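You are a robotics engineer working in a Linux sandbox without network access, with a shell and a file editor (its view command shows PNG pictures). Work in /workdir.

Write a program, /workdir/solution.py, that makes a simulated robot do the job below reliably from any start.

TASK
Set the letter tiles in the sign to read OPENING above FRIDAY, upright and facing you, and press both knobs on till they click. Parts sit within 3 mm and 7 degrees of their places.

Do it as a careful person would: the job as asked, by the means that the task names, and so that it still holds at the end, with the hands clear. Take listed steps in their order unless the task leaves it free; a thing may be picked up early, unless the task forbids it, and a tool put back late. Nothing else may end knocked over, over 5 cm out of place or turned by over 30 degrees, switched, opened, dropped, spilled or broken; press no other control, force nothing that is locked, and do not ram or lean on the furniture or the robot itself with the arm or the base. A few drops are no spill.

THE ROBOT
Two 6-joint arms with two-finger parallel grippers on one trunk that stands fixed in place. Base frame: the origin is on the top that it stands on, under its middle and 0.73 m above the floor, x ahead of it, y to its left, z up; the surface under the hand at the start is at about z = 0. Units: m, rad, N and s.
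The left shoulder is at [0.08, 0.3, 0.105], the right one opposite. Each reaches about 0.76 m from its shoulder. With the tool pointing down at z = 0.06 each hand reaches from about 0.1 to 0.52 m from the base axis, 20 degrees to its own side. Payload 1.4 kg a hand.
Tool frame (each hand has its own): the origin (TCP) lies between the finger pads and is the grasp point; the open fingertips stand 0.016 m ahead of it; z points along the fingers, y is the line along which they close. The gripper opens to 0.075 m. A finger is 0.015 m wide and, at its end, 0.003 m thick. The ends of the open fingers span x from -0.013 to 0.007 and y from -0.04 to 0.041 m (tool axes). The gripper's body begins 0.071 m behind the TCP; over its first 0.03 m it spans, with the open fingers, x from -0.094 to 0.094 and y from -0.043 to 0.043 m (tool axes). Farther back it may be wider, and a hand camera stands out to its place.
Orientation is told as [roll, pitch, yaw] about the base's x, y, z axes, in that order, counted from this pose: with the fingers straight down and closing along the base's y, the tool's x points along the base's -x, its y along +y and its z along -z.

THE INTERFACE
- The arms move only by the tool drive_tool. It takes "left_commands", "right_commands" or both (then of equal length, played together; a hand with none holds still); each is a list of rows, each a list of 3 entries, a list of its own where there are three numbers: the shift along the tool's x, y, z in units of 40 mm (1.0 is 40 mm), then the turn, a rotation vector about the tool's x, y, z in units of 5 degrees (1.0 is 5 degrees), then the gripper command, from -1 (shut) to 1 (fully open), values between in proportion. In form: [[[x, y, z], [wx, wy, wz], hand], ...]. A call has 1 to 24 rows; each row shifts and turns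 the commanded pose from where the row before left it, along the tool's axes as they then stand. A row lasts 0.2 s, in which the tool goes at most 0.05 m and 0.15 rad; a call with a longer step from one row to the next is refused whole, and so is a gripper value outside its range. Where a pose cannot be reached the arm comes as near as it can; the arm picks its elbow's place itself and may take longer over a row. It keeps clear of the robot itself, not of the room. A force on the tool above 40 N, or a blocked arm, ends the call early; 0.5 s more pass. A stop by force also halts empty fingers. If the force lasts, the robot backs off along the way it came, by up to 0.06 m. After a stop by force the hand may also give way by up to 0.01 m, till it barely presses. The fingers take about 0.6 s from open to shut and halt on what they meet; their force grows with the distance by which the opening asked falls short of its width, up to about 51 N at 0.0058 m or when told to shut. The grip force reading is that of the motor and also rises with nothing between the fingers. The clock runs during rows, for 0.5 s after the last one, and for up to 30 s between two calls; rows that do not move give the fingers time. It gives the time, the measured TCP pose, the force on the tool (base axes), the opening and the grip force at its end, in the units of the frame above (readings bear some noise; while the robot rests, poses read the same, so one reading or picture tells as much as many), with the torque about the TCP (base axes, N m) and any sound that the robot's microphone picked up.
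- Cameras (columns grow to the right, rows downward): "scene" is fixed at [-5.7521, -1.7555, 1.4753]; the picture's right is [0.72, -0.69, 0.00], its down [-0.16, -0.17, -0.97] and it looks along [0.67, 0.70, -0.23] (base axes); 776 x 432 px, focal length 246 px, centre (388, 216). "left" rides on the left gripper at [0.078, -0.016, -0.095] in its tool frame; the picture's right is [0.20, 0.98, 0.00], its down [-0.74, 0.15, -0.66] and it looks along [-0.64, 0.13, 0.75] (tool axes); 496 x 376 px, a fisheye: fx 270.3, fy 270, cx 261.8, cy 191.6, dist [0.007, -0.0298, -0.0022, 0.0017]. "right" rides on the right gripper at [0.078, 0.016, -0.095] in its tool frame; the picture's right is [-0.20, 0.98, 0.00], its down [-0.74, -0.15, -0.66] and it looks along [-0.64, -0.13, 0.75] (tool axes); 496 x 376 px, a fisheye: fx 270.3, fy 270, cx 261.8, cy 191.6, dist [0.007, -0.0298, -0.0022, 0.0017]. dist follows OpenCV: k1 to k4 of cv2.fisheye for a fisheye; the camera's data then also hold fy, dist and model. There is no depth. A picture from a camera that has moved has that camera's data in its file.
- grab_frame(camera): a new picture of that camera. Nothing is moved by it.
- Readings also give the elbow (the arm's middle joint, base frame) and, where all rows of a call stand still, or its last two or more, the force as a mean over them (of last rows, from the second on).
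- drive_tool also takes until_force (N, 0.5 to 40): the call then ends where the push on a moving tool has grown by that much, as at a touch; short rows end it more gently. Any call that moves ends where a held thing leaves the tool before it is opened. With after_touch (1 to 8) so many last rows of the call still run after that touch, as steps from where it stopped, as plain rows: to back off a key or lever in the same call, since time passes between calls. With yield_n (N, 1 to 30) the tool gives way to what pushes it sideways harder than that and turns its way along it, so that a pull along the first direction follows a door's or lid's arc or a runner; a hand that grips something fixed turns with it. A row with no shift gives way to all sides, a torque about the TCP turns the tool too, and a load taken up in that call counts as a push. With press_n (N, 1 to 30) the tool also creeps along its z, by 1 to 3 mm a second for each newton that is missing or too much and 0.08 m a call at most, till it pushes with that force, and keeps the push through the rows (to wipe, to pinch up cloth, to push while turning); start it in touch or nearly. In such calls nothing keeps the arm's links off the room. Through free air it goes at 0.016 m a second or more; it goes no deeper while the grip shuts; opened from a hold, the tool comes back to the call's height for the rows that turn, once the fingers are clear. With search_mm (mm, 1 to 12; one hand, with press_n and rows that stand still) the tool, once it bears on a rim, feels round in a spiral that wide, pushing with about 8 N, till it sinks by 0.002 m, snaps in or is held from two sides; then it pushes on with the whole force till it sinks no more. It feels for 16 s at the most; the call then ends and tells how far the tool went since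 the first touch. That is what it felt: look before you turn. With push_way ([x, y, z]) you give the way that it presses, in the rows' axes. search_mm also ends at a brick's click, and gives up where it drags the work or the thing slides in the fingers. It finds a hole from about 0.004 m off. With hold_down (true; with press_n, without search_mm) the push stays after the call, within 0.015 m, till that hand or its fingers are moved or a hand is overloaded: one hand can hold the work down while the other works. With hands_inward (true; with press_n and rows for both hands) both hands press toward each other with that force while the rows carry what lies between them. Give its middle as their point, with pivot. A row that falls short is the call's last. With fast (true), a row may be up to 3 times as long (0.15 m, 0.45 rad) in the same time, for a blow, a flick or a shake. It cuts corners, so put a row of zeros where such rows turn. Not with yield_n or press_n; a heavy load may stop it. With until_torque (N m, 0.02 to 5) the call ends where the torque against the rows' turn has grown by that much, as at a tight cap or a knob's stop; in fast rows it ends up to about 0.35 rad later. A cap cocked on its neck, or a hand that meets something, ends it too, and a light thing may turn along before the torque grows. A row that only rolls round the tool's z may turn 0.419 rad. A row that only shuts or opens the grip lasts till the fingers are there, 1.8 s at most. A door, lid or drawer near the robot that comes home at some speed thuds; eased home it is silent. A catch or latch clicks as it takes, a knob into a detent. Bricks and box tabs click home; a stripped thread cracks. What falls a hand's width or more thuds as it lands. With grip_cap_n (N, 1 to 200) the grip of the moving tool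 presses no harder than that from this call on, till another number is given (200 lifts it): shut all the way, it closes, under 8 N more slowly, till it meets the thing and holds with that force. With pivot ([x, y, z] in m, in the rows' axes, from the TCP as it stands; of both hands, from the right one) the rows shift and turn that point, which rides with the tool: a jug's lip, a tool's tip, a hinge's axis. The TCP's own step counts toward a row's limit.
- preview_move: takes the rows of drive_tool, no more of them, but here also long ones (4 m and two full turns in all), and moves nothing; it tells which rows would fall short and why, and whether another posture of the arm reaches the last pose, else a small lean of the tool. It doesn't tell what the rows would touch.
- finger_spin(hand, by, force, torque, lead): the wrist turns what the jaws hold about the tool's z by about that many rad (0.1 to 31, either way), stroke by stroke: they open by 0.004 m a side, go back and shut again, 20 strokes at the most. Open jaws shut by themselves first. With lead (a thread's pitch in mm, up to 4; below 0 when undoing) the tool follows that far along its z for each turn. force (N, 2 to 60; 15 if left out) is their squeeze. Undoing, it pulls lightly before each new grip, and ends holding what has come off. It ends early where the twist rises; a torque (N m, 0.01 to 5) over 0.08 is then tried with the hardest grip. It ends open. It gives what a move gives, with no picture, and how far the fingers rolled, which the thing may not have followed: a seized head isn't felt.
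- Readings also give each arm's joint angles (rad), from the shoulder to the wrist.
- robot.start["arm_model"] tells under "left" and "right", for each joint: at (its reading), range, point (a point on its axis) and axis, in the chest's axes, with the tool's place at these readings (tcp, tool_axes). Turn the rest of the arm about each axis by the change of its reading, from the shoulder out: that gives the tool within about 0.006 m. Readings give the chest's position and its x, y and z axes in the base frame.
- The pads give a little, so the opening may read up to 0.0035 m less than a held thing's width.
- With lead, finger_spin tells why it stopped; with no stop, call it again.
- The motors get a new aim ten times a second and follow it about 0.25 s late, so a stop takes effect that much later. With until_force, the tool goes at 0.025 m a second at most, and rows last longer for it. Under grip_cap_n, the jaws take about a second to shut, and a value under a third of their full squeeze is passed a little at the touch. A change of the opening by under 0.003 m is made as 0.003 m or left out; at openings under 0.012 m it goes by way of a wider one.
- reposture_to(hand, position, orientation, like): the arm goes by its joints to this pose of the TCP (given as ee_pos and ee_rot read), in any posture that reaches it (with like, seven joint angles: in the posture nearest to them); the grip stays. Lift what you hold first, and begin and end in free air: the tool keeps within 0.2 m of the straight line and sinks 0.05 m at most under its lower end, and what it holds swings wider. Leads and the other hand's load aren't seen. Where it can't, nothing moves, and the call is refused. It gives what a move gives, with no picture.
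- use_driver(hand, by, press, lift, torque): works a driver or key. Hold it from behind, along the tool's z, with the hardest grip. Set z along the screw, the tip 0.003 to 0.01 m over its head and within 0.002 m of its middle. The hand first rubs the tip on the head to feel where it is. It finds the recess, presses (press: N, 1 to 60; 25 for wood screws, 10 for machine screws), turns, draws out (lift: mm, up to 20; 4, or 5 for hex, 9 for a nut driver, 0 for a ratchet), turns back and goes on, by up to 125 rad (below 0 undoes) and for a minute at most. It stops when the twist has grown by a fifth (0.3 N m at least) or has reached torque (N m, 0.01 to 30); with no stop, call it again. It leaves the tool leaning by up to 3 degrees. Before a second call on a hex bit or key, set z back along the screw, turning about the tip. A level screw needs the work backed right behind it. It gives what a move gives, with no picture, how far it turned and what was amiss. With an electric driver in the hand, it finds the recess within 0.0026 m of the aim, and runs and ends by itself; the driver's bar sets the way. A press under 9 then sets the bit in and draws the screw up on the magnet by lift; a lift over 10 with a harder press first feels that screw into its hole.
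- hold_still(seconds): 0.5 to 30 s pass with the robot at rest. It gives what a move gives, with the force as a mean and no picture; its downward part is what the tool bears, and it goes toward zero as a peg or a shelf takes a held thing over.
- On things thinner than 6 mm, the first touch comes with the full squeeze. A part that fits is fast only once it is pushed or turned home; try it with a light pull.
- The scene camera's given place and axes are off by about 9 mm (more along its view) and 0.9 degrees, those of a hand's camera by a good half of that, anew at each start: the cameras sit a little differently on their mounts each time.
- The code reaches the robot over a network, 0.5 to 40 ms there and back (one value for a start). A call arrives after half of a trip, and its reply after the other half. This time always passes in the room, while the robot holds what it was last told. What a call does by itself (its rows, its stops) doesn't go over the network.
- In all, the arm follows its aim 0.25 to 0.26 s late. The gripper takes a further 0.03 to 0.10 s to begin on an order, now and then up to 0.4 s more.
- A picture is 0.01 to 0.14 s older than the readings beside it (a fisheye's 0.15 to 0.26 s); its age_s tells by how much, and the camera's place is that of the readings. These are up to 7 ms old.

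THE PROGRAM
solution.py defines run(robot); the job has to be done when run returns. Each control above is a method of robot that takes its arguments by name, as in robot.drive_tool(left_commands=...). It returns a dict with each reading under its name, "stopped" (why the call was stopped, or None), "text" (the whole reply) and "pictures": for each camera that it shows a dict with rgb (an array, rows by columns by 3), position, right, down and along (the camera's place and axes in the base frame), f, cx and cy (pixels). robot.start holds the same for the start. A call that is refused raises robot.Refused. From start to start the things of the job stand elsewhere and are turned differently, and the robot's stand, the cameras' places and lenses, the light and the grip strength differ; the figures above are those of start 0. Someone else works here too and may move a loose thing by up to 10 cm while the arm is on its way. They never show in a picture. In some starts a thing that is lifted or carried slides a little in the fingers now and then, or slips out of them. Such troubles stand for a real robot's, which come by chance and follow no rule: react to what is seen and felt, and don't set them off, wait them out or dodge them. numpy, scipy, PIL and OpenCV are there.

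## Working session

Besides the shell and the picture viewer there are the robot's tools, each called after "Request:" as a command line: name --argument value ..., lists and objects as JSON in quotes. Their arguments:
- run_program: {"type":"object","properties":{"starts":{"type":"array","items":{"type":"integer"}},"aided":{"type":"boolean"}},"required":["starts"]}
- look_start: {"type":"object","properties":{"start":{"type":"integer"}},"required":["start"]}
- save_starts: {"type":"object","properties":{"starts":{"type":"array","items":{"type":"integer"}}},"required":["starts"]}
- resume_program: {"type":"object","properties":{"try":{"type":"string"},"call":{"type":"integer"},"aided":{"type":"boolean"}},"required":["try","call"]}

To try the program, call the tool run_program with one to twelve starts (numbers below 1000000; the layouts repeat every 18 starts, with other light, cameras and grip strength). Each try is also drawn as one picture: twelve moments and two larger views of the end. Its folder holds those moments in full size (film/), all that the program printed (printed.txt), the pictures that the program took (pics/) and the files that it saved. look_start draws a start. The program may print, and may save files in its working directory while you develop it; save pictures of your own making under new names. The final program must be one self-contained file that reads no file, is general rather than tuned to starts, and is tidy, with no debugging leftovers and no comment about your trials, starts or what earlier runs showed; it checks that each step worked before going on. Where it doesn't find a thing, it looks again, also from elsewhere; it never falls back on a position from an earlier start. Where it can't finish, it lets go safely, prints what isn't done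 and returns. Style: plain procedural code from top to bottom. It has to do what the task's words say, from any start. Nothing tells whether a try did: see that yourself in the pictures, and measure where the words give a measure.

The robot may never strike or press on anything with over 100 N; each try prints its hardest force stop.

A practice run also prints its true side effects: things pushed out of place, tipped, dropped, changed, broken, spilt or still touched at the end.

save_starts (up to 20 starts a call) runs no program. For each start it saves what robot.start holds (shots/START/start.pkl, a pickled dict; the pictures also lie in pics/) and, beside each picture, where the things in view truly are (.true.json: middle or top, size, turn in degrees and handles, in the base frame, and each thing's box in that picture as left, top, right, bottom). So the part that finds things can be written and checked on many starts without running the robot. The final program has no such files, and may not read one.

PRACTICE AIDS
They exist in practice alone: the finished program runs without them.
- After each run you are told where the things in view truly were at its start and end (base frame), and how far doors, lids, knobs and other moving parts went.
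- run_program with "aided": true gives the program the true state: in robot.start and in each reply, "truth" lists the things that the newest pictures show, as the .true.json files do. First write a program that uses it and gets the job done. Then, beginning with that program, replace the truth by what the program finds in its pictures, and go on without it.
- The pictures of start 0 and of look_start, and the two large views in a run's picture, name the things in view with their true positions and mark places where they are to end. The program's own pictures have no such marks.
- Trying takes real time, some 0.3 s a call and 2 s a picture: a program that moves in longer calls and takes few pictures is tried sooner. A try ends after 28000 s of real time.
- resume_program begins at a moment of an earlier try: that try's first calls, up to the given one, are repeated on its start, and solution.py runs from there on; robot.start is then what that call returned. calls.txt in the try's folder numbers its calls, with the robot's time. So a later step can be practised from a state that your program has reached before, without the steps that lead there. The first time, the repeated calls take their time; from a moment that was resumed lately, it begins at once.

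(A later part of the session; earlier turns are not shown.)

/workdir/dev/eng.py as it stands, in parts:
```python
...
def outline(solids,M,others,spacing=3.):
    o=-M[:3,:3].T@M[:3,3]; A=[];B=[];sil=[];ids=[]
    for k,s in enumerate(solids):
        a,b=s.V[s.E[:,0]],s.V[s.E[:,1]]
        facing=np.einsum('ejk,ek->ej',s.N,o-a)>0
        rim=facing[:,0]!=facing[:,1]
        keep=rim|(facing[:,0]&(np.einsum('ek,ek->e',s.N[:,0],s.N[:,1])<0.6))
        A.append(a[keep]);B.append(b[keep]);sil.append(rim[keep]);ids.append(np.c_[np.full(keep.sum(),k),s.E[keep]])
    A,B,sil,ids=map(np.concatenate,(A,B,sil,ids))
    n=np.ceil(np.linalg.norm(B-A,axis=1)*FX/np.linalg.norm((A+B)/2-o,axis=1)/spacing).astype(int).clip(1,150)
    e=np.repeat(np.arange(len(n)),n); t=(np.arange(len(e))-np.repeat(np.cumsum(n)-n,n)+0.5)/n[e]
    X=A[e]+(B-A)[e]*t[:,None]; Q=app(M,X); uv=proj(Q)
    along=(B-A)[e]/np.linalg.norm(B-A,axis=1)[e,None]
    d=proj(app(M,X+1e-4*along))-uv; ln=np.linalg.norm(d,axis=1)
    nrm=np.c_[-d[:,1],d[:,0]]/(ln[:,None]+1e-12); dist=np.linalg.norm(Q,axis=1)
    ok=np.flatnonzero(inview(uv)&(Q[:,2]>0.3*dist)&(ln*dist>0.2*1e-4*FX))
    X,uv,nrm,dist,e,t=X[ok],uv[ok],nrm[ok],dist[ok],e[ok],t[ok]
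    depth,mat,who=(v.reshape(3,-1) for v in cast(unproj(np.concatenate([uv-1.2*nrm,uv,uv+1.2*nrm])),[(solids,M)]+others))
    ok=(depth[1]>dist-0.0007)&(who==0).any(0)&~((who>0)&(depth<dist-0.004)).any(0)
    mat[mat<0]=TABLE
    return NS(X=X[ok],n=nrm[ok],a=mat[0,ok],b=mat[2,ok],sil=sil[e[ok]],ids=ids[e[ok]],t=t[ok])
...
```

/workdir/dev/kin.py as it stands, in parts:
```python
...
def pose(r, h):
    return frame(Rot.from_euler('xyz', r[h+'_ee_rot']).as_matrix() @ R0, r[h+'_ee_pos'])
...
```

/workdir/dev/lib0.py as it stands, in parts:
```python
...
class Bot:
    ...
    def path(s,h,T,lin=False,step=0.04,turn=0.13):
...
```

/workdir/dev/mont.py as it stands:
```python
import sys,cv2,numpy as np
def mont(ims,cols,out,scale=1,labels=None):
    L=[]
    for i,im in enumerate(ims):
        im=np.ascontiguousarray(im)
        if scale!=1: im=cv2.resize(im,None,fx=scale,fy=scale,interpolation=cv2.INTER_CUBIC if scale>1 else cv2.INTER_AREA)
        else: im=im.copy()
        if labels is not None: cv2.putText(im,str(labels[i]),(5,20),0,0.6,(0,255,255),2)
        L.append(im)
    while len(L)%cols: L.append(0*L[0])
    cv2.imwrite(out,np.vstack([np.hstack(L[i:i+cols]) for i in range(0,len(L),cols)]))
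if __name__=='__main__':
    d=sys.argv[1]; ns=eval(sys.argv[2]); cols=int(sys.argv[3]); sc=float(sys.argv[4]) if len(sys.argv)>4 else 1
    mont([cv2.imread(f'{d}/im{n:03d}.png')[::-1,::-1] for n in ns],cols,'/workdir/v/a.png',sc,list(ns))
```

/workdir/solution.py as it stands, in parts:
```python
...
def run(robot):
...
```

```bash
mkdir -p /workdir/src; cd /workdir/src; cat > p1_base.py <<'E'
"""Set the letter tiles in the sign to read OPENING above FRIDAY and press both knobs on.

The hand cameras find the sign, the holders, the tiles and the knobs by fitting their shapes to the
pictures. The same fits teach a filter how far each arm is from where it reads. Every pick and
every insertion is aimed by a fresh picture and checked by another.
"""
import math
from types import SimpleNamespace as Record

import cv2
import numpy as np
from scipy.ndimage import correlate1d, gaussian_filter, maximum_filter
from scipy.optimize import linear_sum_assignment
from scipy.spatial import ConvexHull

MM, DEG = 0.001, math.pi / 180
WORDS = ("OPENING", "FRIDAY")
SIDE = {"left": 1.0, "right": -1.0}
OTHER = {"left": "right", "right": "left"}
UP = np.array([0.0, 0.0, 1.0])
W = Record()  # all that is known about the robot and the table; run() fills it


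class Trouble(Exception):
    """A step did not work; the caller looks again and tries anew."""


# ---------------------------------------------------------------- rigid motions

def rx(a):
    c, s = math.cos(a), math.sin(a)
    return np.array([[1, 0, 0], [0, c, -s], [0, s, c]])


def ry(a):
    c, s = math.cos(a), math.sin(a)
    return np.array([[c, 0, s], [0, 1, 0], [-s, 0, c]])


def rz(a):
    c, s = math.cos(a), math.sin(a)
    return np.array([[c, -s, 0], [s, c, 0], [0, 0, 1]])


def rot(vector):
    return cv2.Rodrigues(np.array(vector, float))[0]


def rotvec(R):
    axis = np.array([R[2, 1] - R[1, 2], R[0, 2] - R[2, 0], R[1, 0] - R[0, 1]]) / 2
    sine, cosine = norm(axis), (R[0, 0] + R[1, 1] + R[2, 2] - 1) / 2
    if cosine < -0.9:
        return cv2.Rodrigues(np.array(R))[0].ravel()
    return axis * (math.atan2(sine, cosine) / sine if sine > 1e-12 else 1)


def frame(R=np.eye(3), p=(0, 0, 0)):
    T = np.eye(4)
    T[:3, :3], T[:3, 3] = R, p
    return T


def shift(x, y, z):
    return frame(p=(x, y, z))


def inv(T):
    return frame(T[:3, :3].T, -T[:3, :3].T @ T[:3, 3])


def carry(T, points):
    return np.asarray(points) @ T[:3, :3].T + T[:3, 3]


def exp6(v):
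    return frame(rot(v[:3]), v[3:6])


def log6(T):
    return np.concatenate([rotvec(T[:3, :3]), T[:3, 3]])


def norm(v):
    return np.sqrt(np.sum(np.square(v), axis=-1))


def unit(v):
    return v / (norm(v)[..., None] + 1e-12)


def wrap(angle):
    return (angle + math.pi) % (2 * math.pi) - math.pi


def spread(turn, move):
    """Covariance of a pose from its standard deviations in degrees and millimetres."""
    return np.diag(np.r_[np.ones(3) * turn * DEG, np.ones(3) * move * MM] ** 2)


# ---------------------------------------------------------------- the arm

DOWN = np.diag([-1.0, 1.0, -1.0])
UPPER, FORE, WRIST, HAND, ASIDE = 0.264, math.hypot(0.245, 0.06), 0.0741, 0.1661, 0.044
ELBOW_ZERO = math.pi / 2 + math.atan2(0.06, 0.245)
LOWEST = np.array([-2.583, -1.535, 0.035, -1.535, 0.035, -2.059])
HIGHEST = np.array([3.019, 2.059, 3.054, 1.535, 3.106, 2.059])


def foot(hand):
    return np.array([0.06, SIDE[hand] * 0.3, 0.0])


def chain(hand, q):
    """The places of shoulder, elbow and both wrist joints, and the tool's pose."""
    side = SIDE[hand]
    R = rz(-side * q[0])
    rise = ELBOW_ZERO - q[1] - q[2]
    shoulder = foot(hand) + R @ (0.02, 0, 0.105)
    elbow = shoulder + R @ (UPPER * math.sin(q[1]), 0, UPPER * math.cos(q[1]))
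    bend = elbow + R @ (FORE * math.cos(rise), 0, FORE * math.sin(rise))
    R = R @ ry(q[1] + q[2] + q[3] - math.pi)
    wrist = bend - WRIST * R[:, 2]
    R = R @ rx(side * (q[4] - math.pi / 2)) @ rz(side * q[5]) @ DOWN
    return (shoulder, elbow, bend, wrist), frame(R, wrist + HAND * R[:, 2] + ASIDE * R[:, 0])


def forward(hand, q):
    return chain(hand, q)[1]


def inverse(hand, T):
    """Joint angles for a tool pose; None where the arm is too short."""
    side = SIDE[hand]
    wrist = T[:3, 3] - HAND * T[:3, 2] - ASIDE * T[:3, 0] - foot(hand)
    swing = math.atan2(wrist[1], wrist[0])
    R = rz(-swing) @ T[:3, :3] @ DOWN
    pitch = math.atan2(R[0, 2], R[2, 2])
    lean = math.asin(min(1, max(-1, -R[1, 2])))
    out = math.hypot(wrist[0], wrist[1]) - 0.02 + WRIST * math.sin(pitch)
    up = wrist[2] - 0.105 + WRIST * math.cos(pitch)
    span, slope = math.hypot(out, up), math.atan2(up, out)
    if not 0.03 < span < UPPER + FORE - 1e-4:
        return None
    q2 = math.pi / 2 - slope - math.acos((UPPER ** 2 + span ** 2 - FORE ** 2) / (2 * UPPER * span))
    q3 = ELBOW_ZERO - q2 - slope + math.acos((FORE ** 2 + span ** 2 - UPPER ** 2) / (2 * FORE * span))
    return np.array([-side * swing, q2, q3, pitch + math.pi - q2 - q3, side * lean + math.pi / 2,
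                     side * math.atan2(R[1, 0], R[1, 1])])


def spare(q):
    """How far the joints are from their limits, and from folding the hand onto the shoulder."""
    if q is None:
        return -1.0
    return min((q - LOWEST).min(), (HIGHEST - q).min(), q[2] - 14 * DEG, q[1] + 38 * DEG)


def tool_pose(p, heading=0.0, pitch=0.0):
    return frame(rz(heading) @ ry(-pitch) @ DOWN, p)


def read_pose(reply, hand):
    roll, pitch, yaw = reply[hand + "_ee_rot"]
    return frame(rz(yaw) @ ry(pitch) @ rx(roll) @ DOWN, reply[hand + "_ee_pos"])


E
cat > p2_shapes.py <<'E'
# ---------------------------------------------------------------- shapes (millimetres)

TABLE, DARK, BASE, BRASS, WOOD, CREAM, BROWN, INK = range(8)
TILE_THICK, TILE_WIDE, TILE_TALL = 9 * MM, 44 * MM, 66 * MM
BALL_RADIUS, COLLAR_END = 12 * MM, 24 * MM


def solid(corners, material):
    """A convex body with its edges and face planes."""
    points = np.array(corners, float) * MM
    hull = ConvexHull(points)
    edges, normals = [], []
    for i, (triangle, beside) in enumerate(zip(hull.simplices, hull.neighbors)):
        for k, j in enumerate(beside):
            if j > i and hull.equations[i, :3] @ hull.equations[j, :3] < 0.9995:
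                edges.append(np.delete(triangle, k))
                normals.append(hull.equations[[i, j], :3])
    middle = (points.min(0) + points.max(0)) / 2
    return Record(points=points, edges=np.array(edges), normals=np.array(normals), material=material,
                  planes=np.unique(hull.equations.round(7), axis=0), middle=middle,
                  radius=norm(points - middle).max())


def box(xs, ys, zs, material):
    return solid([(x, y, z) for x in xs for y in ys for z in zs], material)


def turned(x, y, rings, material, sides=16):
    angles = np.arange(sides) * 2 * math.pi / sides
    return solid([(x + r * math.cos(a), y + r * math.sin(a), z) for r, z in rings for a in angles], material)


def rail(slots, gap, length, outer, wall, end, material):
    """A row of slots: two side walls and the dividers between them."""
    x, _, z = slots[0]
    ys = sorted(slot[1] for slot in slots)
    first, last = ys[0] - length / 2 - end, ys[-1] + length / 2 + end
    walls = [box((x + k * gap / 2, x + k * outer / 2), (first, last), (z, z + wall), material) for k in (-1, 1)]
    spans = zip([first] + [y + length / 2 for y in ys], [y - length / 2 for y in ys] + [last])
    return walls + [box((x - gap / 2, x + gap / 2), span, (z, z + wall), material) for span in spans]


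# Slots from left to right, back row first. A thing's x points away from the robot.
SIGN_ROWS = [[(30.4, (3 - i) * 50.1, 54) for i in range(7)], [(-29.7, (2.5 - i) * 50.1, 12) for i in range(6)]]
SIGN_WALL, HOLDER_WALL = 15.6, 11.0
POSTS = [(30.2, 192.4, 104), (30.2, -192.4, 104)]
HOLDER_ROWS = {hand: [[(36, (1.5 - i) * 54, 40) for i in range(4)],
                      [(-34, (1 + side / 2 - i) * 54, 12) for i in range(3)]] for hand, side in SIDE.items()}


def sign_shape():
    parts = [box((-49.6, 49.6), (-205, 205), (0, 12), BASE), box((17.5, 43.3), (-178, 178), (12, 54), BASE)]
    for row in SIGN_ROWS:
        parts += rail(row, 11.35, 46.4, 18.9, SIGN_WALL, 3.8, BRASS)
    for x, y, z in POSTS:
        parts += [turned(x, y, [(9.5, 12), (9.5, z)], BRASS),
                  turned(x, y, [(3.8, z), (3.8, z + 10), (2.3, z + 12)], BRASS, 10)]
    return parts


def holder_shape(hand):
    parts = [box((-54.5, 54.5), (-110, 110), (0, 12), WOOD), box((22.7, 49.3), (-109.5, 109.5), (12, 40), WOOD)]
    for row in HOLDER_ROWS[hand]:
        parts += rail(row, 13, 47, 19.5, HOLDER_WALL, 3.4, WOOD)
    return parts


def finger_shapes(opening):
    """Both fingers in the tool's frame, from sections of (z, x range, y range)."""
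    sections = [(16, (-5.5, 5.9), (0, 2.6)), (-4.5, (-24.3, 4.1), (0.6, 6.9)), (-36.3, (-55.2, 5.3), (3.2, 18.3))]
    return [solid([(x, k * (opening / MM / 2 + y), z) for z, xs, ys in sections[j:j + 2] for x in xs for y in ys], DARK)
            for k in (-1, 1) for j in (0, 1)]


def hand_shape(opening):
    """All of the gripper that its own camera sees."""
    half = opening / MM / 2
    roots = [solid([(x, k * (half + y), z) for z, xs, ys in [(-36.3, (-55.2, 5.3), (3.2, 18.3)), (-57, (-70, 9), (1, 31)),
                                                             (-72, (-70, 9), (1, 31))] for x in xs for y in ys], DARK)
             for k in (-1, 1)]
    return finger_shapes(opening) + roots + [box((-100, 0), (-60, 60), (-120, -64), DARK)]


# A tile's origin is the middle of its bottom, and its letter looks along -x.
# A knob's origin is the middle of its ball, and its collar lies along -z.
TILE = [box((-4.5, 4), (-22, 22), (0, 66), CREAM), box((4, 4.5), (-21.5, 21.5), (0.5, 65.5), BROWN)]
KNOB = [turned(0, 0, [(9.5, -24), (9.5, -11.5)], BRASS),
        turned(0, 0, [(12 * math.cos(a * DEG), 12 * math.sin(a * DEG)) for a in range(-80, 81, 20)], BRASS)]
FIXTURES = {"sign": sign_shape(), "left": holder_shape("left"), "right": holder_shape("right"),
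            "drawing": [solid([(x, y, z) for x, z in ((-96, 0), (96, 0), (0, 265)) for y in (-210, 210)], CREAM)],
            "carton": [box((-70, 70), (-110, 110), (0, 80), WOOD)]}


E
cat > p3_vision.py <<'E'
# ---------------------------------------------------------------- pictures

# Pictures are turned by half a turn, so that the fingers hang from the top.
FOCAL, CENTRE, SIZE = np.array([270.3, 270.0]), np.array([233.2, 183.4]), (496, 376)
LENS = (0.007, -0.0298, -0.0022, 0.0017)

# How each material looks beside the gripper's body: share, then mean and spread of
# log(red / green), log(green / blue) and log(green).
LOOKS = [
    (TABLE, 1, (-0.16, -0.085, 1.0), (0.04, 0.05, 0.45)),
    (DARK, 1, (0.0, 0.0, 0.1), (0.05, 0.08, 0.35)),
    (BASE, 1, (0.2, -0.035, 0.4), (0.12, 0.1, 0.45)),
    (BRASS, 1, (0.19, 0.76, 0.9), (0.15, 0.25, 0.6)),
    (WOOD, 1, (0.26, 0.31, 1.1), (0.07, 0.1, 0.4)),
    (CREAM, 1, (0.03, 0.065, 1.5), (0.05, 0.08, 0.35)),
    (BROWN, 1, (0.59, 0.5, 0.3), (0.12, 0.25, 0.5)),
    (INK, 1, (0.7, 0.0, 0.1), (0.15, 0.1, 0.4)),
]
COLOUR_LOW, COLOUR_STEP, COLOUR_BINS = np.array([-0.6, -0.6, 1.7]), np.array([0.025, 0.035, 0.07]), (90, 75, 58)


def lens(angle):
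    square = angle * angle
    return 1 + square * (LENS[0] + square * (LENS[1] + square * (LENS[2] + square * LENS[3])))


def project(points):
    off = np.hypot(points[..., 0], points[..., 1]) + 1e-12
    angle = np.minimum(np.arctan2(off, points[..., 2]), 1.5)
    return CENTRE + FOCAL * points[..., :2] * (angle * lens(angle) / off)[..., None]


def rays_of(pixels):
    flat = (pixels - CENTRE) / FOCAL
    angle = off = norm(flat) + 1e-12
    for _ in range(8):
        angle = off / lens(np.minimum(angle, 1.3))
    return np.concatenate([flat * (np.sin(angle) / off)[..., None], np.cos(angle)[..., None]], -1)


def in_view(pixels, margin=4):
    inside = ((pixels > margin) & (pixels < np.array(SIZE) - 1 - margin)).all(-1)
    return inside & (norm(pixels - CENTRE) < 262)


def sample(image, pixels):
    """The image at an array of pixels (rows, columns, 2); it may have many channels."""
    at = pixels.astype(np.float32)
    if image.ndim == 3 and image.shape[2] > 4:
        return np.concatenate([sample(image[..., :4], at), sample(image[..., 4:], at)], -1)
    return cv2.remap(image, at[..., 0], at[..., 1], cv2.INTER_LINEAR, borderMode=cv2.BORDER_REPLICATE)


def colour_of(rgb):
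    logs = np.log(rgb + 6)
    return np.stack([logs[..., 0] - logs[..., 1], logs[..., 1] - logs[..., 2], logs[..., 1]], -1)


def colour_bin(colour):
    bins = np.clip((colour - COLOUR_LOW) / COLOUR_STEP, 0, np.array(COLOUR_BINS) - 1).astype(int)
    return np.ravel_multi_index(np.moveaxis(bins, -1, 0), COLOUR_BINS)


def make_palette(images):
    """A table from colour to the chance of each material, for one camera's cast and exposure."""
    body = np.median([colour_of(cv2.blur(image[12:44, 180:300].astype(np.float32), (5, 5))) for image in images], (0, 1, 2))
    random = np.random.default_rng(0)
    counts = np.zeros((8, np.prod(COLOUR_BINS)))
    for material, share, mean, deviation in LOOKS:
        noise = random.normal(size=(60000, 3)) / np.sqrt(random.chisquare(7, (60000, 1)) / 7)
        a, b, green = (body + mean + noise * deviation).clip(-3, 8).T
        rgb = (np.exp(np.stack([green + a, green, green - b], -1)) - 6).clip(0, 255)
        counts[material] += share * np.bincount(colour_bin(colour_of(rgb)), minlength=counts.shape[1])
    counts = counts.reshape(8, *COLOUR_BINS)
    counts = (gaussian_filter(counts, (0, 1, 1, 1)) + 0.02 * gaussian_filter(counts, (0, 4, 4, 4))).reshape(8, -1)
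    return Record(body=body, chance=(counts / (counts.sum(0) + 1e-3)).T.astype(np.float32))


def develop(pic):
    """Work out which material each pixel shows."""
    rgb = pic.image.astype(np.float32)
    pic.root = np.sqrt(rgb + 4)
    pic.colour = colour_of(cv2.GaussianBlur(rgb, (0, 0), 0.6))
    pic.chance = W.palette[pic.hand].chance[colour_bin(pic.colour)]


def cast(rays, things):
    """Depth, material and index of what each ray meets first; a thing is (solids, pose in the camera)."""
    depth, material, index = np.full(len(rays), np.inf), np.full(len(rays), TABLE), np.full(len(rays), -1)
    for k, (solids, M) in enumerate(things):
        eye, ways = -M[:3, :3].T @ M[:3, 3], rays @ M[:3, :3]
        for part in solids:
            to_middle = part.middle - eye
            gap = to_middle @ to_middle - part.radius ** 2
            near = np.flatnonzero(ways @ to_middle > math.sqrt(gap)) if gap > 0 else np.arange(len(ways))
            height = -(part.planes[:, :3] @ eye + part.planes[:, 3])
            front = height < 0
            if not len(near) or not front.any():
                continue
            rate = part.planes[:, :3] @ ways[near].T
            enter = (height[front, None] / np.minimum(rate[front], -1e-9)).max(0)
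            leave = (height[~front, None] / np.maximum(rate[~front], 1e-9)).min(0)
            hit = (enter < leave) & (enter < depth[near])
            depth[near[hit]], material[near[hit]], index[near[hit]] = enter[hit], part.material, k
    return depth, material, index


def outline(solids, M, others, spacing=3.0):
    """Points on the visible edges of a thing, with their normals in the picture and the materials on both sides."""
    eye = -M[:3, :3].T @ M[:3, 3]
    ends = np.concatenate([part.points[part.edges] for part in solids])
    normals = np.concatenate([part.normals for part in solids])
    facing = np.einsum("ejk,ek->ej", normals, eye - ends[:, 0]) > 0
    sharp = np.einsum("ek,ek->e", normals[:, 0], normals[:, 1]) < 0.6
    ends = ends[(facing[:, 0] != facing[:, 1]) | (facing[:, 0] & sharp)]
    along = ends[:, 1] - ends[:, 0]
    count = np.ceil(norm(along) * FOCAL[0] / norm(ends.mean(1) - eye) / spacing).astype(int).clip(1, 150)
    edge = np.repeat(np.arange(len(count)), count)
    share = (np.arange(len(edge)) - np.repeat(np.cumsum(count) - count, count) + 0.5) / count[edge]
    points = ends[edge, 0] + along[edge] * share[:, None]
    pixels, distance = project(carry(M, points)), norm(points - eye)
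    tangent = project(carry(M, points + 1e-4 * unit(along)[edge])) - pixels
    keep = in_view(pixels) & (norm(tangent) * distance > 2e-5 * FOCAL[0])
    points, pixels, distance, across = points[keep], pixels[keep], distance[keep], unit(tangent[keep, ::-1] * (-1, 1))
    rays = rays_of(np.concatenate([pixels - 1.2 * across, pixels, pixels + 1.2 * across]))
    depth, material, index = (v.reshape(3, -1) for v in cast(rays, [(solids, M)] + others))
    keep = (depth[1] > distance - 0.7 * MM) & (index == 0).any(0) & ~((index > 0) & (depth < distance - 4 * MM)).any(0)
    return Record(points=points[keep], across=across[keep], before=material[0, keep], after=material[2, keep])


def contrast(pic, edges, line):
    chance, each = sample(pic.chance, line), np.arange(len(line))
    return (chance[each, :, edges.after] - chance[each, :, edges.before]) * in_view(line, 0)


def match(pic, edges, pixels, reach):
    """For each edge point: how far along its normal the picture shows that edge, and how clearly."""
    step = max(0.5, reach / 5)
    steps = np.arange(-round(2.5 * reach / step) - 6, round(2.5 * reach / step) + 7) * step
    line = pixels[:, None] + edges.across[:, None] * steps[None, :, None]
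    taps = np.arange(-6, 7)
    kernel = taps * np.exp(-(taps * step / max(1.5, reach / 2)) ** 2 / 2)
    score = correlate1d(contrast(pic, edges, line), kernel / kernel[7:].sum(), axis=1).clip(0, None) / 2
    if reach <= 1.5:
        slope = norm(correlate1d(sample(pic.root, line), [-0.5, -1, -1, 0, 1, 1, 0.5], axis=1)) / 5
        score = slope / (slope + 1) * (0.3 + score)
    score, steps, each = score[:, 6:-6], steps[6:-6], np.arange(len(pixels))
    best = np.argmax(score * np.exp(-(steps / (1.5 * reach)) ** 2 / 2), 1).clip(1, len(steps) - 2)
    for _ in range(2):
        best = (best + np.argmax([score[each, best + k] + 1e-9 * (k == 0) for k in (-1, 0, 1)], 0) - 1).clip(1, len(steps) - 2)
    left, peak, right = (score[each, best + k] for k in (-1, 0, 1))
    between = ((right - left) / (2 * (2 * peak - left - right) + 1e-6)).clip(-0.5, 0.5)
    return steps[best] + step * between, peak * ((peak >= left) & (peak >= right))


def fit(pic, solids, M, cov, others=(), reach=12, start=np.zeros(6)):
    """Move a thing from its expected pose M in the camera, within cov, till its edges lie on the picture's.

    The result tells the pose, the share of edges that were found (good) and their number (count).
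    """
    change, nudges = start, [exp6(1e-5 * axis) for axis in np.eye(6)]
    for width in [r for r in (24, 16, 12, 8, 5, 3, 2, 1.5, 1) if r <= max(reach, 2)]:
        edges = outline(solids, M @ exp6(change), list(others), 3 if width < 8 else 6)
        if len(edges.points) < 10:
            return Record(M=M, good=0.0, count=0)
        for _ in range(2):
            now = M @ exp6(change)
            pixels = project(carry(now, edges.points))
            offset, clear = match(pic, edges, pixels, width)
            J = np.stack([((project(carry(now @ nudge, edges.points)) - pixels) * edges.across).sum(1)
                          for nudge in nudges], 1) / 1e-5
            offset = offset + J @ change
            for _ in range(4):
                weight = (clear / width) ** 2 / (1 + ((offset - J @ change) / (0.7 * width)) ** 2) ** 2
                weight /= max(0.5, (clear ** 2).sum() / 60)
                info = J.T @ (J * weight[:, None])
                pull = np.linalg.solve(np.eye(6) + info @ cov, J.T @ (weight * offset))
                change = cov @ pull
    M = M @ exp6(change)
    line = project(carry(M, edges.points))[:, None] + edges.across[:, None] * np.array([-2.0, 2.0])[:, None]
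    found = (np.diff(contrast(pic, edges, line))[:, 0] > 0.5)[edges.before != edges.after]
    return Record(M=M, change=change, pull=pull, info=info, strain=float(pull @ change),
                  good=float(found.mean()) if len(found) else 0.0, count=len(found))


E
cat > p4_filter.py <<'E'
# ---------------------------------------------------------------- where arms and fixtures truly are

# For each arm: offsets of the joints, their sag and their play, the foot's pose, the hand's pose on the wrist,
# and a rest that changes from posture to posture.
OFFSET, SAG, PLAY, FOOT, FLANGE, REST = (slice(6 * k, 6 * k + 6) for k in range(6))
ARM_SPREAD = np.r_[[1.2 * DEG] + [2 * DEG] * 5, np.array([0, 1, 1, 3, 3, 0]) * DEG, [0.15 * DEG] * 6,
                   [0.6 * DEG] * 3, [8 * MM] * 3, [1 * DEG] * 3, [2 * MM] * 3, [0.4 * DEG] * 3, [1.8 * MM] * 3]
USUAL_PLAY = np.array([0.3, 0, 0, 0.1, 0.2, 0.2]) * DEG
FRICTION = np.array([0.5, 1.05, 1.05, 0.85, 0.7, 0.75]) * DEG
ARM_AT = {"left": 0, "right": 36}
FIXTURE_AT = {name: slice(72 + 3 * k, 75 + 3 * k) for k, name in enumerate(FIXTURES)}


def reset_filter():
    W.state = np.zeros(72 + 3 * len(FIXTURES))
    W.cov = np.diag(np.r_[ARM_SPREAD, ARM_SPREAD, np.zeros(3 * len(FIXTURES))] ** 2)
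    W.posture = {hand: np.zeros(6) for hand in SIDE}


def arm_state(hand, state=None):
    return (W.state if state is None else state)[ARM_AT[hand]:ARM_AT[hand] + 36]


def joint_error(hand, q, lag, errors):
    """True less read joint angles; lag is the command's lead over the reading."""
    joints, tool = chain(hand, q)
    arms = carry(tool, (-0.04, 0, -0.09)) - np.array(joints)
    outward = rz(-SIDE[hand] * q[0])
    levers = np.r_[0, arms[:3] @ outward[:, 0], arms[3] @ outward[:, 1] * SIDE[hand], 0]
    return errors[OFFSET] + errors[SAG] * levers * 4 - (USUAL_PLAY + errors[PLAY]) * np.clip(lag / FRICTION, -1, 1)


def true_pose(hand, q, lag=np.zeros(6), state=None):
    errors = arm_state(hand, state)
    tool = forward(hand, q + joint_error(hand, q, lag, errors))
    return exp6(errors[FOOT]) @ tool @ exp6(errors[FLANGE] + errors[REST])


def joints_for(hand, T):
    """The readings at which the tool truly has pose T; None where it is out of reach."""
    errors = arm_state(hand)
    q = inverse(hand, inv(exp6(errors[FOOT])) @ T @ inv(exp6(errors[FLANGE] + errors[REST])))
    return None if q is None else q - joint_error(hand, q - errors[OFFSET], np.zeros(6), errors)


def fixture_pose(name, state=None):
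    x, y, yaw = (W.state if state is None else state)[FIXTURE_AT[name]]
    return frame(rz(yaw), (x, y, 0))


def camera_pose(pic, state=None):
    return true_pose(pic.hand, pic.q, pic.lag, state) @ W.mount[pic.hand]


def age_rest(pic):
    """The unexplained rest of an arm's error is forgotten as the arm moves."""
    keep = 0.8 * math.exp(-norm(pic.q - W.posture[pic.hand]) / (25 * DEG))
    W.posture[pic.hand] = pic.q
    rest = ARM_AT[pic.hand] + np.arange(36)[REST]
    W.state[rest] *= keep
    W.cov[rest] *= keep
    W.cov[:, rest] *= keep
    W.cov[rest, rest] += (1 - keep ** 2) * ARM_SPREAD[REST] ** 2


def place_fixture(name, place, doubt):
    """Start afresh with a fixture's x, y and yaw."""
    at = FIXTURE_AT[name]
    W.state[at], W.cov[at], W.cov[:, at] = place, 0, 0
    W.cov[at, at] = np.diag([doubt, doubt, doubt / 0.2]) ** 2
    W.found.add(name)


def sensitivity(pic, pose_of):
    """A thing's expected pose in the camera, and how that changes with the filter's state."""
    M = inv(camera_pose(pic)) @ pose_of(W.state)
    J = np.zeros((6, len(W.state)))
    for k in np.r_[ARM_AT[pic.hand]:ARM_AT[pic.hand] + 36, 72:len(W.state)]:
        state = W.state.copy()
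        state[k] += 1e-5
        J[:, k] = log6(inv(camera_pose(pic, state) @ M) @ pose_of(state)) / 1e-5
    return M, J


def reach_for(solids, M, cov):
    """How many pixels a thing's edges may be off."""
    ends = np.concatenate([part.points for part in solids])
    pixels = project(carry(M, ends))
    ends, pixels = ends[in_view(pixels, -60)], pixels[in_view(pixels, -60)]
    if not len(ends):
        return 0
    values, vectors = np.linalg.eigh(cov)
    moves = [norm(project(carry(M @ exp6(v), ends)) - pixels) for v in (vectors * np.sqrt(values.clip(0, None))).T]
    return 2 + 1.3 * np.median(norm(np.transpose(moves)))


def scenery(pic, without=()):
    """All known things as (solids, pose in the camera), but for those named."""
    view = inv(camera_pose(pic))
    things = [(pic.gripper, inv(W.mount[pic.hand]))]
    things += [(FIXTURES[name], view @ fixture_pose(name)) for name in sorted(W.found) if name not in without]
    for part in W.parts:
        if not any(part is other for other in without) and part.where in ("seated", "loose", pic.hand):
            things.append((part.shape, inv(W.mount[pic.hand]) @ part.pose if part.where == pic.hand else view @ pose_of(part)))
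    return things


def pose_of(part):
    """Where a seated or loose part is."""
    return seat_pose(part.seat) @ part.pose if part.where == "seated" else part.pose


def seat_pose(seat):
    return fixture_pose(seat.fixture) @ shift(*seat.place)


def sight_fixture(pic, name, solids=None, least=0.45):
    """Fit a fixture to the picture and let the filter learn from it. Gives the fit; None where it isn't seen."""
    solids = solids or FIXTURES[name]
    M, J = sensitivity(pic, lambda state: fixture_pose(name, state))
    cov = J @ W.cov @ J.T
    reach = reach_for(solids, M, cov)
    if not reach:
        return None
    seen = fit(pic, solids, M, cov + spread(0.15, 0.5), scenery(pic, [name]), reach)
    if seen.count < 40:
        return None
    seen.agrees = seen.good > least and seen.strain < 40
    if seen.agrees:
        gain = W.cov @ J.T
        W.state = W.state + gain @ seen.pull
        W.cov = W.cov - gain @ np.linalg.solve(np.eye(6) + seen.info @ (cov + spread(0.15, 0.5)), seen.info) @ gain.T
        W.cov = (W.cov + W.cov.T) / 2
    return seen


E
cat > /workdir/dev/build.py <<'E'
import glob,sys,types
def build():
    src=''.join(open(f).read() for f in sorted(glob.glob('/workdir/src/p*.py'))).rstrip('\n')+'\n'
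    open('/workdir/dev/main.py','w').write(src)
if __name__=='__main__': build()
E
cat > /workdir/dev/off.py <<'E'
import sys,json,time,pickle; sys.path.insert(0,'/workdir/dev')
import build; build.build()
import main
from main import *
from mont import mont
np.set_printoptions(suppress=True,precision=3,linewidth=220)
RUNS={**{s:f'007_start{s}' for s in (0,1,2,3,5,6,7,8,9)},**{s%18:f'008_start{s}' for s in (4,10,11,12,13,14,15,16,35)}}
RUNS=dict(sorted(RUNS.items()))
def load(run):
    P=[];T={}
    for l in open(f'/workdir/runs/{run}/log.jsonl'):
        d=json.loads(l)
        if d['kind']=='move': last=d
        if d['kind']!='pic': continue
        h=d['h']; q=inverse(h,read_pose(d['r'],h)); c=d['cam']
        C=frame(np.array([-np.array(c['right']),-np.array(c['down']),c['along']]).T,c['position'])
        P.append(Record(hand=h,n=d['n'],tag=d['tag'],q=q,lag=inverse(h,np.array(last['cmd'][h]))-q,opening=d['r'][h+'_opening'],gripper=hand_shape(d['r'][h+'_opening']),
            image=cv2.imread(f'/workdir/runs/{run}/im{d["n"]:03d}.png')[::-1,::-1,::-1].copy(),mount=inv(read_pose(d['r'],h))@C))
        for t in d['truth'] or []: T[(t['name'],tuple(np.round(t['centre'],2)))]=t
    return P,list(T.values())
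def draw(pic,things,scale=2,others=(),gamma=0.8):
    im=cv2.resize((255*(pic.image[...,::-1]/255.)**gamma).astype(np.uint8),None,fx=scale,fy=scale,interpolation=cv2.INTER_CUBIC)
    for k,(s,M) in enumerate(things):
        E=outline(s,M,[t for j,t in enumerate(things) if j!=k]+list(others))
        for p,e in zip(project(carry(M,E.points)),E.before!=E.after):
            cv2.circle(im,tuple(np.round(((p+0.5)*scale-0.5)*4).astype(int)),3,(0,255,0) if e else (255,0,255),-1,cv2.LINE_AA,2)
    return im
PAL=np.array([(110,130,110),(40,40,40),(60,50,110),(0,220,255),(80,150,230),(255,255,255),(0,60,140),(0,0,255)],float)
def classes(pic): return (pic.chance@PAL).astype(np.uint8)
E
cd /workdir/dev; cat > t4.py <<'E'
from off import *
ims=[]
for s,n in ((0,8),(8,9),(6,6),(13,8)):
    P,T=load(RUNS[s]); t=time.time()
    W.palette={h:make_palette([p.image for p in P if p.hand==h]) for h in SIDE}; t1=time.time()
    p=P[n-1]; develop(p); print(t1-t,time.time()-t1,W.palette[p.hand].body); ims+=[p.image[...,::-1],classes(p)]
mont(ims,4,'../v/a.png')
E
python3 t4.py
```

```text
0.43579959869384766 0.0075778961181640625 [0.136 0.223 3.737]
0.4055449962615967 0.0073816776275634766 [0.176 0.183 3.281]
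0.38521885871887207 0.007676839828491211 [0.101 0.144 4.027]
0.36856508255004883 0.0073773860931396484 [0.051 0.121 3.388]
```

View /workdir/v/a.png

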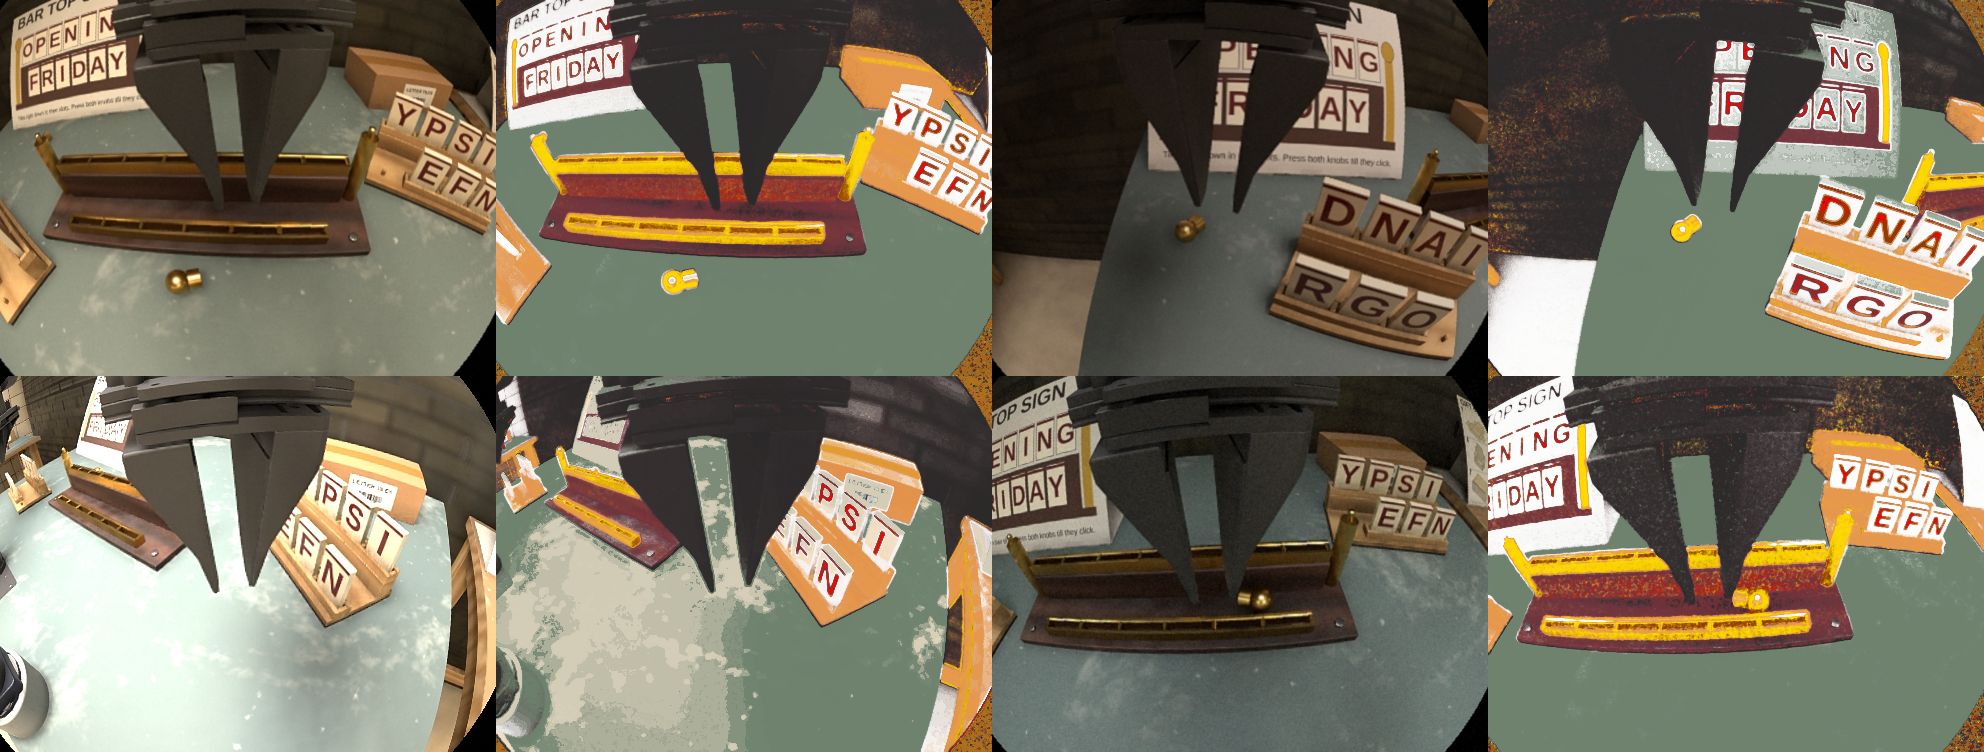

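```bash
cd /workdir/src; cat > p5_find.py <<'E'
# ---------------------------------------------------------------- finding things

CELL = 10 * MM
GRID_X, GRID_Y = np.arange(-0.05, 0.85, CELL), np.arange(-0.95, 0.95, CELL)
LEVELS = np.array([0, 12, 30, 50, 70, 95, 130, 170, 210, 250]) * MM
GRID = np.stack(np.meshgrid(LEVELS, GRID_X, GRID_Y, indexing="ij"), -1)[..., [1, 2, 0]]
PIXELS = np.stack(np.meshgrid(np.arange(0.0, SIZE[0]), np.arange(0.0, SIZE[1])), -1)
RAYS = rays_of(PIXELS)
ALIKE = np.eye(8, dtype=np.float32)
ALIKE[[BASE, BASE, CREAM, BROWN], [INK, BROWN, INK, INK]] = 0.6


def calibrate_mount(hand, pics):
    """Where the camera truly sits on the gripper, from the outline of the fingers."""
    side = SIDE[hand]
    axes = np.array([[-side * 0.2025, 0.739, -0.643], [-0.9792, -side * 0.153, side * 0.133], [0, 0.656, 0.754]])
    given = frame(rot(rotvec(axes)), (0.078, -side * 0.016, -0.095))
    lever = np.stack([log6(given @ exp6(1e-5 * axis) @ inv(given)) / 1e-5 for axis in np.eye(6)], 1)
    M, cov = inv(given), lever @ spread(0.5, np.array([4, 4, 10])) @ lever.T
    for wide in (True, False):
        group = [pic for pic in pics if pic.hand == hand and (pic.opening > 0.05) == wide]
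        mean = Record(chance=np.mean([pic.chance for pic in group], 0), root=np.mean([pic.root for pic in group], 0))
        fingers = finger_shapes(np.mean([pic.opening for pic in group]))
        trials = [fit(mean, fingers, M, cov, reach=16 if wide else 5, start=lever[:, 5] * along)
                  for along in ((0, -0.015, 0.015) if wide else (0,))]
        best = max(trials, key=lambda seen: seen.good)
        M, cov = best.M, np.linalg.inv(np.linalg.inv(cov) + best.info)
    W.mount[hand] = inv(M)
    return best.good


def mask_of(things, grow):
    """The pixels that these things cover, grown by some pixels."""
    covered = cast(RAYS[1::3, 1::3].reshape(-1, 3), things)[2].reshape(RAYS[1::3, 1::3].shape[:2]) >= 0
    covered = cv2.resize(covered.astype(np.uint8), SIZE, interpolation=cv2.INTER_NEAREST)
    return cv2.dilate(covered, cv2.getStructuringElement(cv2.MORPH_ELLIPSE, (2 * grow + 1,) * 2)) > 0


def vote_volume(pics):
    """For each material and each cell over the table: how well the pictures agree that it is there."""
    total, views = np.zeros(GRID.shape[:3] + (8,), np.float32), np.zeros(GRID.shape[:3], np.float32)
    for pic in pics:
        points = carry(inv(camera_pose(pic)), GRID).reshape(-1, len(GRID_Y), 3)
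        pixels = project(points)
        free = np.float32(~mask_of(scenery(pic)[:1], 5) & in_view(PIXELS))
        weight = (sample(free, pixels) * in_view(pixels) * np.minimum(1, (0.4 / norm(points)) ** 3)).reshape(views.shape)
        total += sample(cv2.blur(pic.chance, (5, 5)), pixels).reshape(total.shape) * weight[..., None]
        views += weight
    share = total @ ALIKE.T / (views[..., None] + 1e-6)
    return np.moveaxis((share - 0.4) * (views / (views + 0.1))[..., None], -1, 0)


def likely_places(volume, solids, count):
    """The x, y and yaw at which a thing best explains the volume."""
    ends = np.concatenate([part.points for part in solids])
    eye = np.array([-0.25, 0, 0.35])
    shadow = eye[:2] + (ends[:, :2] - eye[:2]) * (eye[2] / (eye[2] - np.minimum(ends[:, 2:], 0.15)))
    low, high = shadow.min(0) - 0.04, shadow.max(0) + (0, 0.04)
    rays = unit(np.array([(x, y, 0) for x in np.linspace(low[0], high[0], 24) for y in np.linspace(low[1], high[1], 28)]) - eye)
    depth, material, index = cast(rays, [(solids, shift(*-eye))])
    points = eye + rays * np.minimum(depth, -eye[2] / rays[:, 2])[:, None]
    around = (points[:, 0] < 0) & (np.abs(points[:, 1]) < ends[:, 1].max() + 0.04)
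    points, material = points[(index == 0) | around], material[(index == 0) | around]
    weights = 1 / np.sqrt(np.bincount(material)[material])
    levels = np.abs(points[:, 2:] - LEVELS).argmin(1)
    padded, yaws = np.pad(volume, ((0, 0), (0, 0), (45, 45), (45, 45))), np.arange(-50, 51, 5) * DEG
    score = np.zeros((len(yaws), len(GRID_X), len(GRID_Y)), np.float32)
    for k, yaw in enumerate(yaws):
        cells = np.round(points @ rz(yaw).T / CELL).astype(int) + 45
        for (i, j, _), level, kind, weight in zip(cells, levels, material, weights / weights.sum()):
            score[k] += weight * padded[kind, level, i:i + len(GRID_X), j:j + len(GRID_Y)]
    peaks = np.argwhere((score == maximum_filter(score, (7, 7, 7))) & (score > 0.02))
    peaks = sorted(peaks, key=lambda at: -score[tuple(at)])[:count]
    return [np.array([GRID_X[i], GRID_Y[j], yaws[k]]) for k, i, j in peaks]


def with_tiles(name):
    """A fixture's shape; a holder's with all its slots filled."""
    slots = sum(HOLDER_ROWS.get(name, []), [])
    return FIXTURES[name] + [solid(part.points / MM + slot, part.material) for slot in slots for part in TILE]


def showing(pics, name):
    """The pictures that show a fixture, the fullest view first."""
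    def fullness(pic):
        points = carry(inv(camera_pose(pic)) @ fixture_pose(name), np.concatenate([part.points for part in FIXTURES[name][:2]]))
        return in_view(project(points)).mean() ** 2 / norm(points).mean()
    return sorted((pic for pic in pics if fullness(pic) > 0.3), key=fullness, reverse=True)


def find_fixture(name, pics, volume):
    """Try the likeliest places of a fixture on the pictures, and keep the one that fits them best."""
    solids = with_tiles(name)
    before, best = (W.state.copy(), W.cov.copy()), (0, None, None)
    for place in likely_places(volume, solids, 4):
        W.state, W.cov = before[0].copy(), before[1].copy()
        if any(norm(place[:2] - fixture_pose(other)[:2, 3]) < 0.1 for other in W.found - {name}):
            continue
        place_fixture(name, place, 0.015)
        fits = []
        for pic in showing(pics, name)[:4]:
            age_rest(pic)
            fits.append(sight_fixture(pic, name, solids, 0.3))
        merit = sum(seen.good * seen.agrees for seen in fits if seen) / max(2, len(fits))
        best = max(best, (merit, W.state, W.cov), key=lambda trial: trial[0])
        if merit > 0.7:
            break
    W.merit[name] = best[0]
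    if best[0] > 0.25:
        W.state, W.cov = best[1:]
    else:
        W.state, W.cov = before
        W.found.discard(name)


E
cd /workdir/dev; cat > t5.py <<'E'
from off import *
def survey(s):
    P,T=load(RUNS[s]); W.found=set(); W.parts=[]; W.mount={}; W.merit={}; reset_filter()
    W.palette={h:make_palette([p.image for p in P if p.hand==h]) for h in SIDE}
    for p in P: develop(p)
    g=[calibrate_mount(h,P) for h in SIDE]
    find_fixture('sign',P,vote_volume(P))
    for p in showing(P,'sign'): age_rest(p); sight_fixture(p,'sign')
    V=vote_volume(P)
    for h in SIDE: find_fixture(h,P,vote_volume([p for p in P if p.hand==h]))
    for n in ('drawing','carton'): find_fixture(n,P,V)
    return P,T,g
if __name__=='__main__':
  for s in eval(sys.argv[1]):
    t=time.time(); P,T,g=survey(s)
    out=[]
    for n in FIXTURES:
        x=W.state[FIXTURE_AT[n]]*[1e3,1e3,57.3]; e=''
        for k in T:
            if k['name'] in('tile holder','sign drawing','letter carton') and norm(np.array(k['centre'][:2])*1e3-x[:2])<80: e='err'+str((x-[k['centre'][0]*1e3,k['centre'][1]*1e3,k['yaw']+90]).round().astype(int))
        out.append(f'{n} {x.round().astype(int)} {W.merit[n]:.2f} {e}')
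    print(s,np.round(g,2),' | '.join(out),f'{time.time()-t:.0f}s',flush=True)
    pickle.dump((W.state,W.cov,W.mount,W.found),open(f'/tmp/sv{s}.pkl','wb'))
E
export OMP_NUM_THREADS=1 OPENBLAS_NUM_THREADS=1; (python3 t5.py "range(0,9)" > /tmp/a.txt 2>&1 & sleep 1; python3 t5.py "range(9,18)" > /tmp/b.txt 2>&1; wait); cat /tmp/a.txt /tmp/b.txt
```

```text
0 [0.46 0.58] sign [ 291 -207    0] 0.90  | left [200  84 -25] 0.84 err[-21  -5   0] | right [ 351 -557  -27] 0.89 err[-19  -8   0] | drawing [620 108   3] 0.80 err[-22  -4   0] | carton [ 632 -607    6] 0.90  9s
1 [0.01 0.57] sign [303   5   0] 0.88  | left [386 341 -34] 0.78 err[-9  5  0] | right [ 435 -295  -26] 0.94 err[-7  5  1] | drawing [0 0 0] 0.00  | carton [ 644 -394    6] 0.63  10s
2 [0.56 0.42] sign [ 306 -104    1] 0.84  | left [250 248  -4] 0.90 err[-9 -3  1] | right [ 263 -474   10] 0.67 err[ 4 13  0] | drawing [553 166  12] 0.81 err[-6  0  0] | carton [ 654 -484    6] 0.97  9s
3 [0.56 0.64] sign [ 300 -103    0] 0.94  | left [234 255  -9] 0.90 err[-11  -1  -1] | right [ 295 -484  -26] 0.91 err[-10  -3   1] | drawing [611 191  -4] 0.68 err[-10  -2   0] | carton [ 639 -503    6] 0.73  9s
4 [0.54 0.66] sign [ 298 -100    0] 0.93  | left [359 295  35] 0.84 err[-9  0 -1] | right [ 393 -489    4] 0.81 err[-14  -2  -1] | drawing [0 0 0] 0.00  | carton [ 650 -503    5] 0.31  10s
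5 [0.   0.54] sign [ 305 -103   -1] 0.88  | left [217 242 -16] 0.85 err[-2  0 -1] | right [ 301 -459   14] 0.84 err[-9 -4  0] | drawing [0 0 0] 0.00  | carton [ 641 -506    6] 0.70  10s
6 [0.58 0.74] sign [304 201   0] 0.87  | left [246 584  -5] 0.93 err[-4  2 -1] | right [ 396 -175  -36] 0.75  | drawing [0 0 0] 0.10  | carton [ 643 -202    6] 0.35  10s
7 [0.68 0.56] sign [ 293 -103    0] 0.91  | left [392 270   2] 0.82 err[-16  -1  -1] | right [ 230 -500   -3] 0.87 err[-19  -4   0] | drawing [547 123  39] 0.28  | carton [ 632 -505    6] 0.94  9s
8 [0.33 0.52] sign [ 308 -196    1] 0.85  | left [218  99 -30] 0.75 err[-5  5  0] | right [ 294 -542  -11] 0.89 err[2 3 0] | drawing [538 154  -6] 0.57 err[-4  8  1] | carton [ 654 -594    7] 0.89  9s
9 [0.   0.51] sign [ 320 -199    0] 0.85  | left [360 139 -19] 0.78 err[11  3 -1] | right [ 330 -553  -29] 0.91 err[6 1 0] | drawing [0 0 0] 0.08  | carton [ 655 -602    6] 0.93  9s
10 [0.01 0.52] sign [ 308 -145    1] 0.91  | left [235 242 -37] 0.74 err[-6  6  0] | right [ 258 -543   21] 0.89 err[2 3 1] | drawing [597 214  -3] 0.68 err[-5  8  1] | carton [ 653 -542    7] 0.90  9s
11 [0.52 0.62] sign [ 314 -102    1] 0.87  | left [426 227 -13] 0.81 err[1 0 1] | right [ 450 -338    7] 0.94 err[5 0 0] | drawing [0 0 0] 0.00  | carton [ 658 -496    7] 0.60  10s
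12 [0.52 0.57] sign [ 197 -202    0] 0.86  | left [303 133 -21] 0.77 err[-16   1   0] | right [ 170 -538    2] 0.81 err[-11  -4   0] | drawing [0 0 0] 0.08  | carton [ 540 -600    6] 0.76  9s
13 [0.45 0.65] sign [ 305 -195    1] 0.80  | left [274 168 -17] 0.85 err[-10   7   1] | right [ 452 -534   -9] 0.89  | drawing [0 0 0] 0.00  | carton [ 643 -591  -51] 0.27  10s
14 [0.07 0.7 ] sign [307  -1   0] 0.88  | left [431 336   3] 0.78 err[-3 -1  0] | right [ 461 -283  -20] 0.93 err[-3 -1  0] | drawing [0 0 0] 0.12  | carton [ 646 -401    6] 0.72  10s
15 [0.54 0.64] sign [306 198   0] 0.94  | left [263 577  -2] 0.90 err[-2 -2  0] | right [ 272 -167   23] 0.86 err[-6 -3  0] | drawing [0 0 0] 0.00  | carton [ 642 -205    6] 0.56  10s
16 [0.   0.58] sign [300  -5  -1] 0.85  | left [371 338   7] 0.77 err[-7 -5 -1] | right [ 421 -248  -36] 0.85  | drawing [0 0 0] 0.00  | carton [ 637 -408    5] 0.81  10s
17 [0.72 0.53] sign [309   0   1] 0.90  | left [276 376 -30] 0.82 err[-4  1  0] | right [ 419 -346   -5] 0.92  | drawing [581 234  19] 0.72  | carton [ 653 -397    7] 0.63  9s
```

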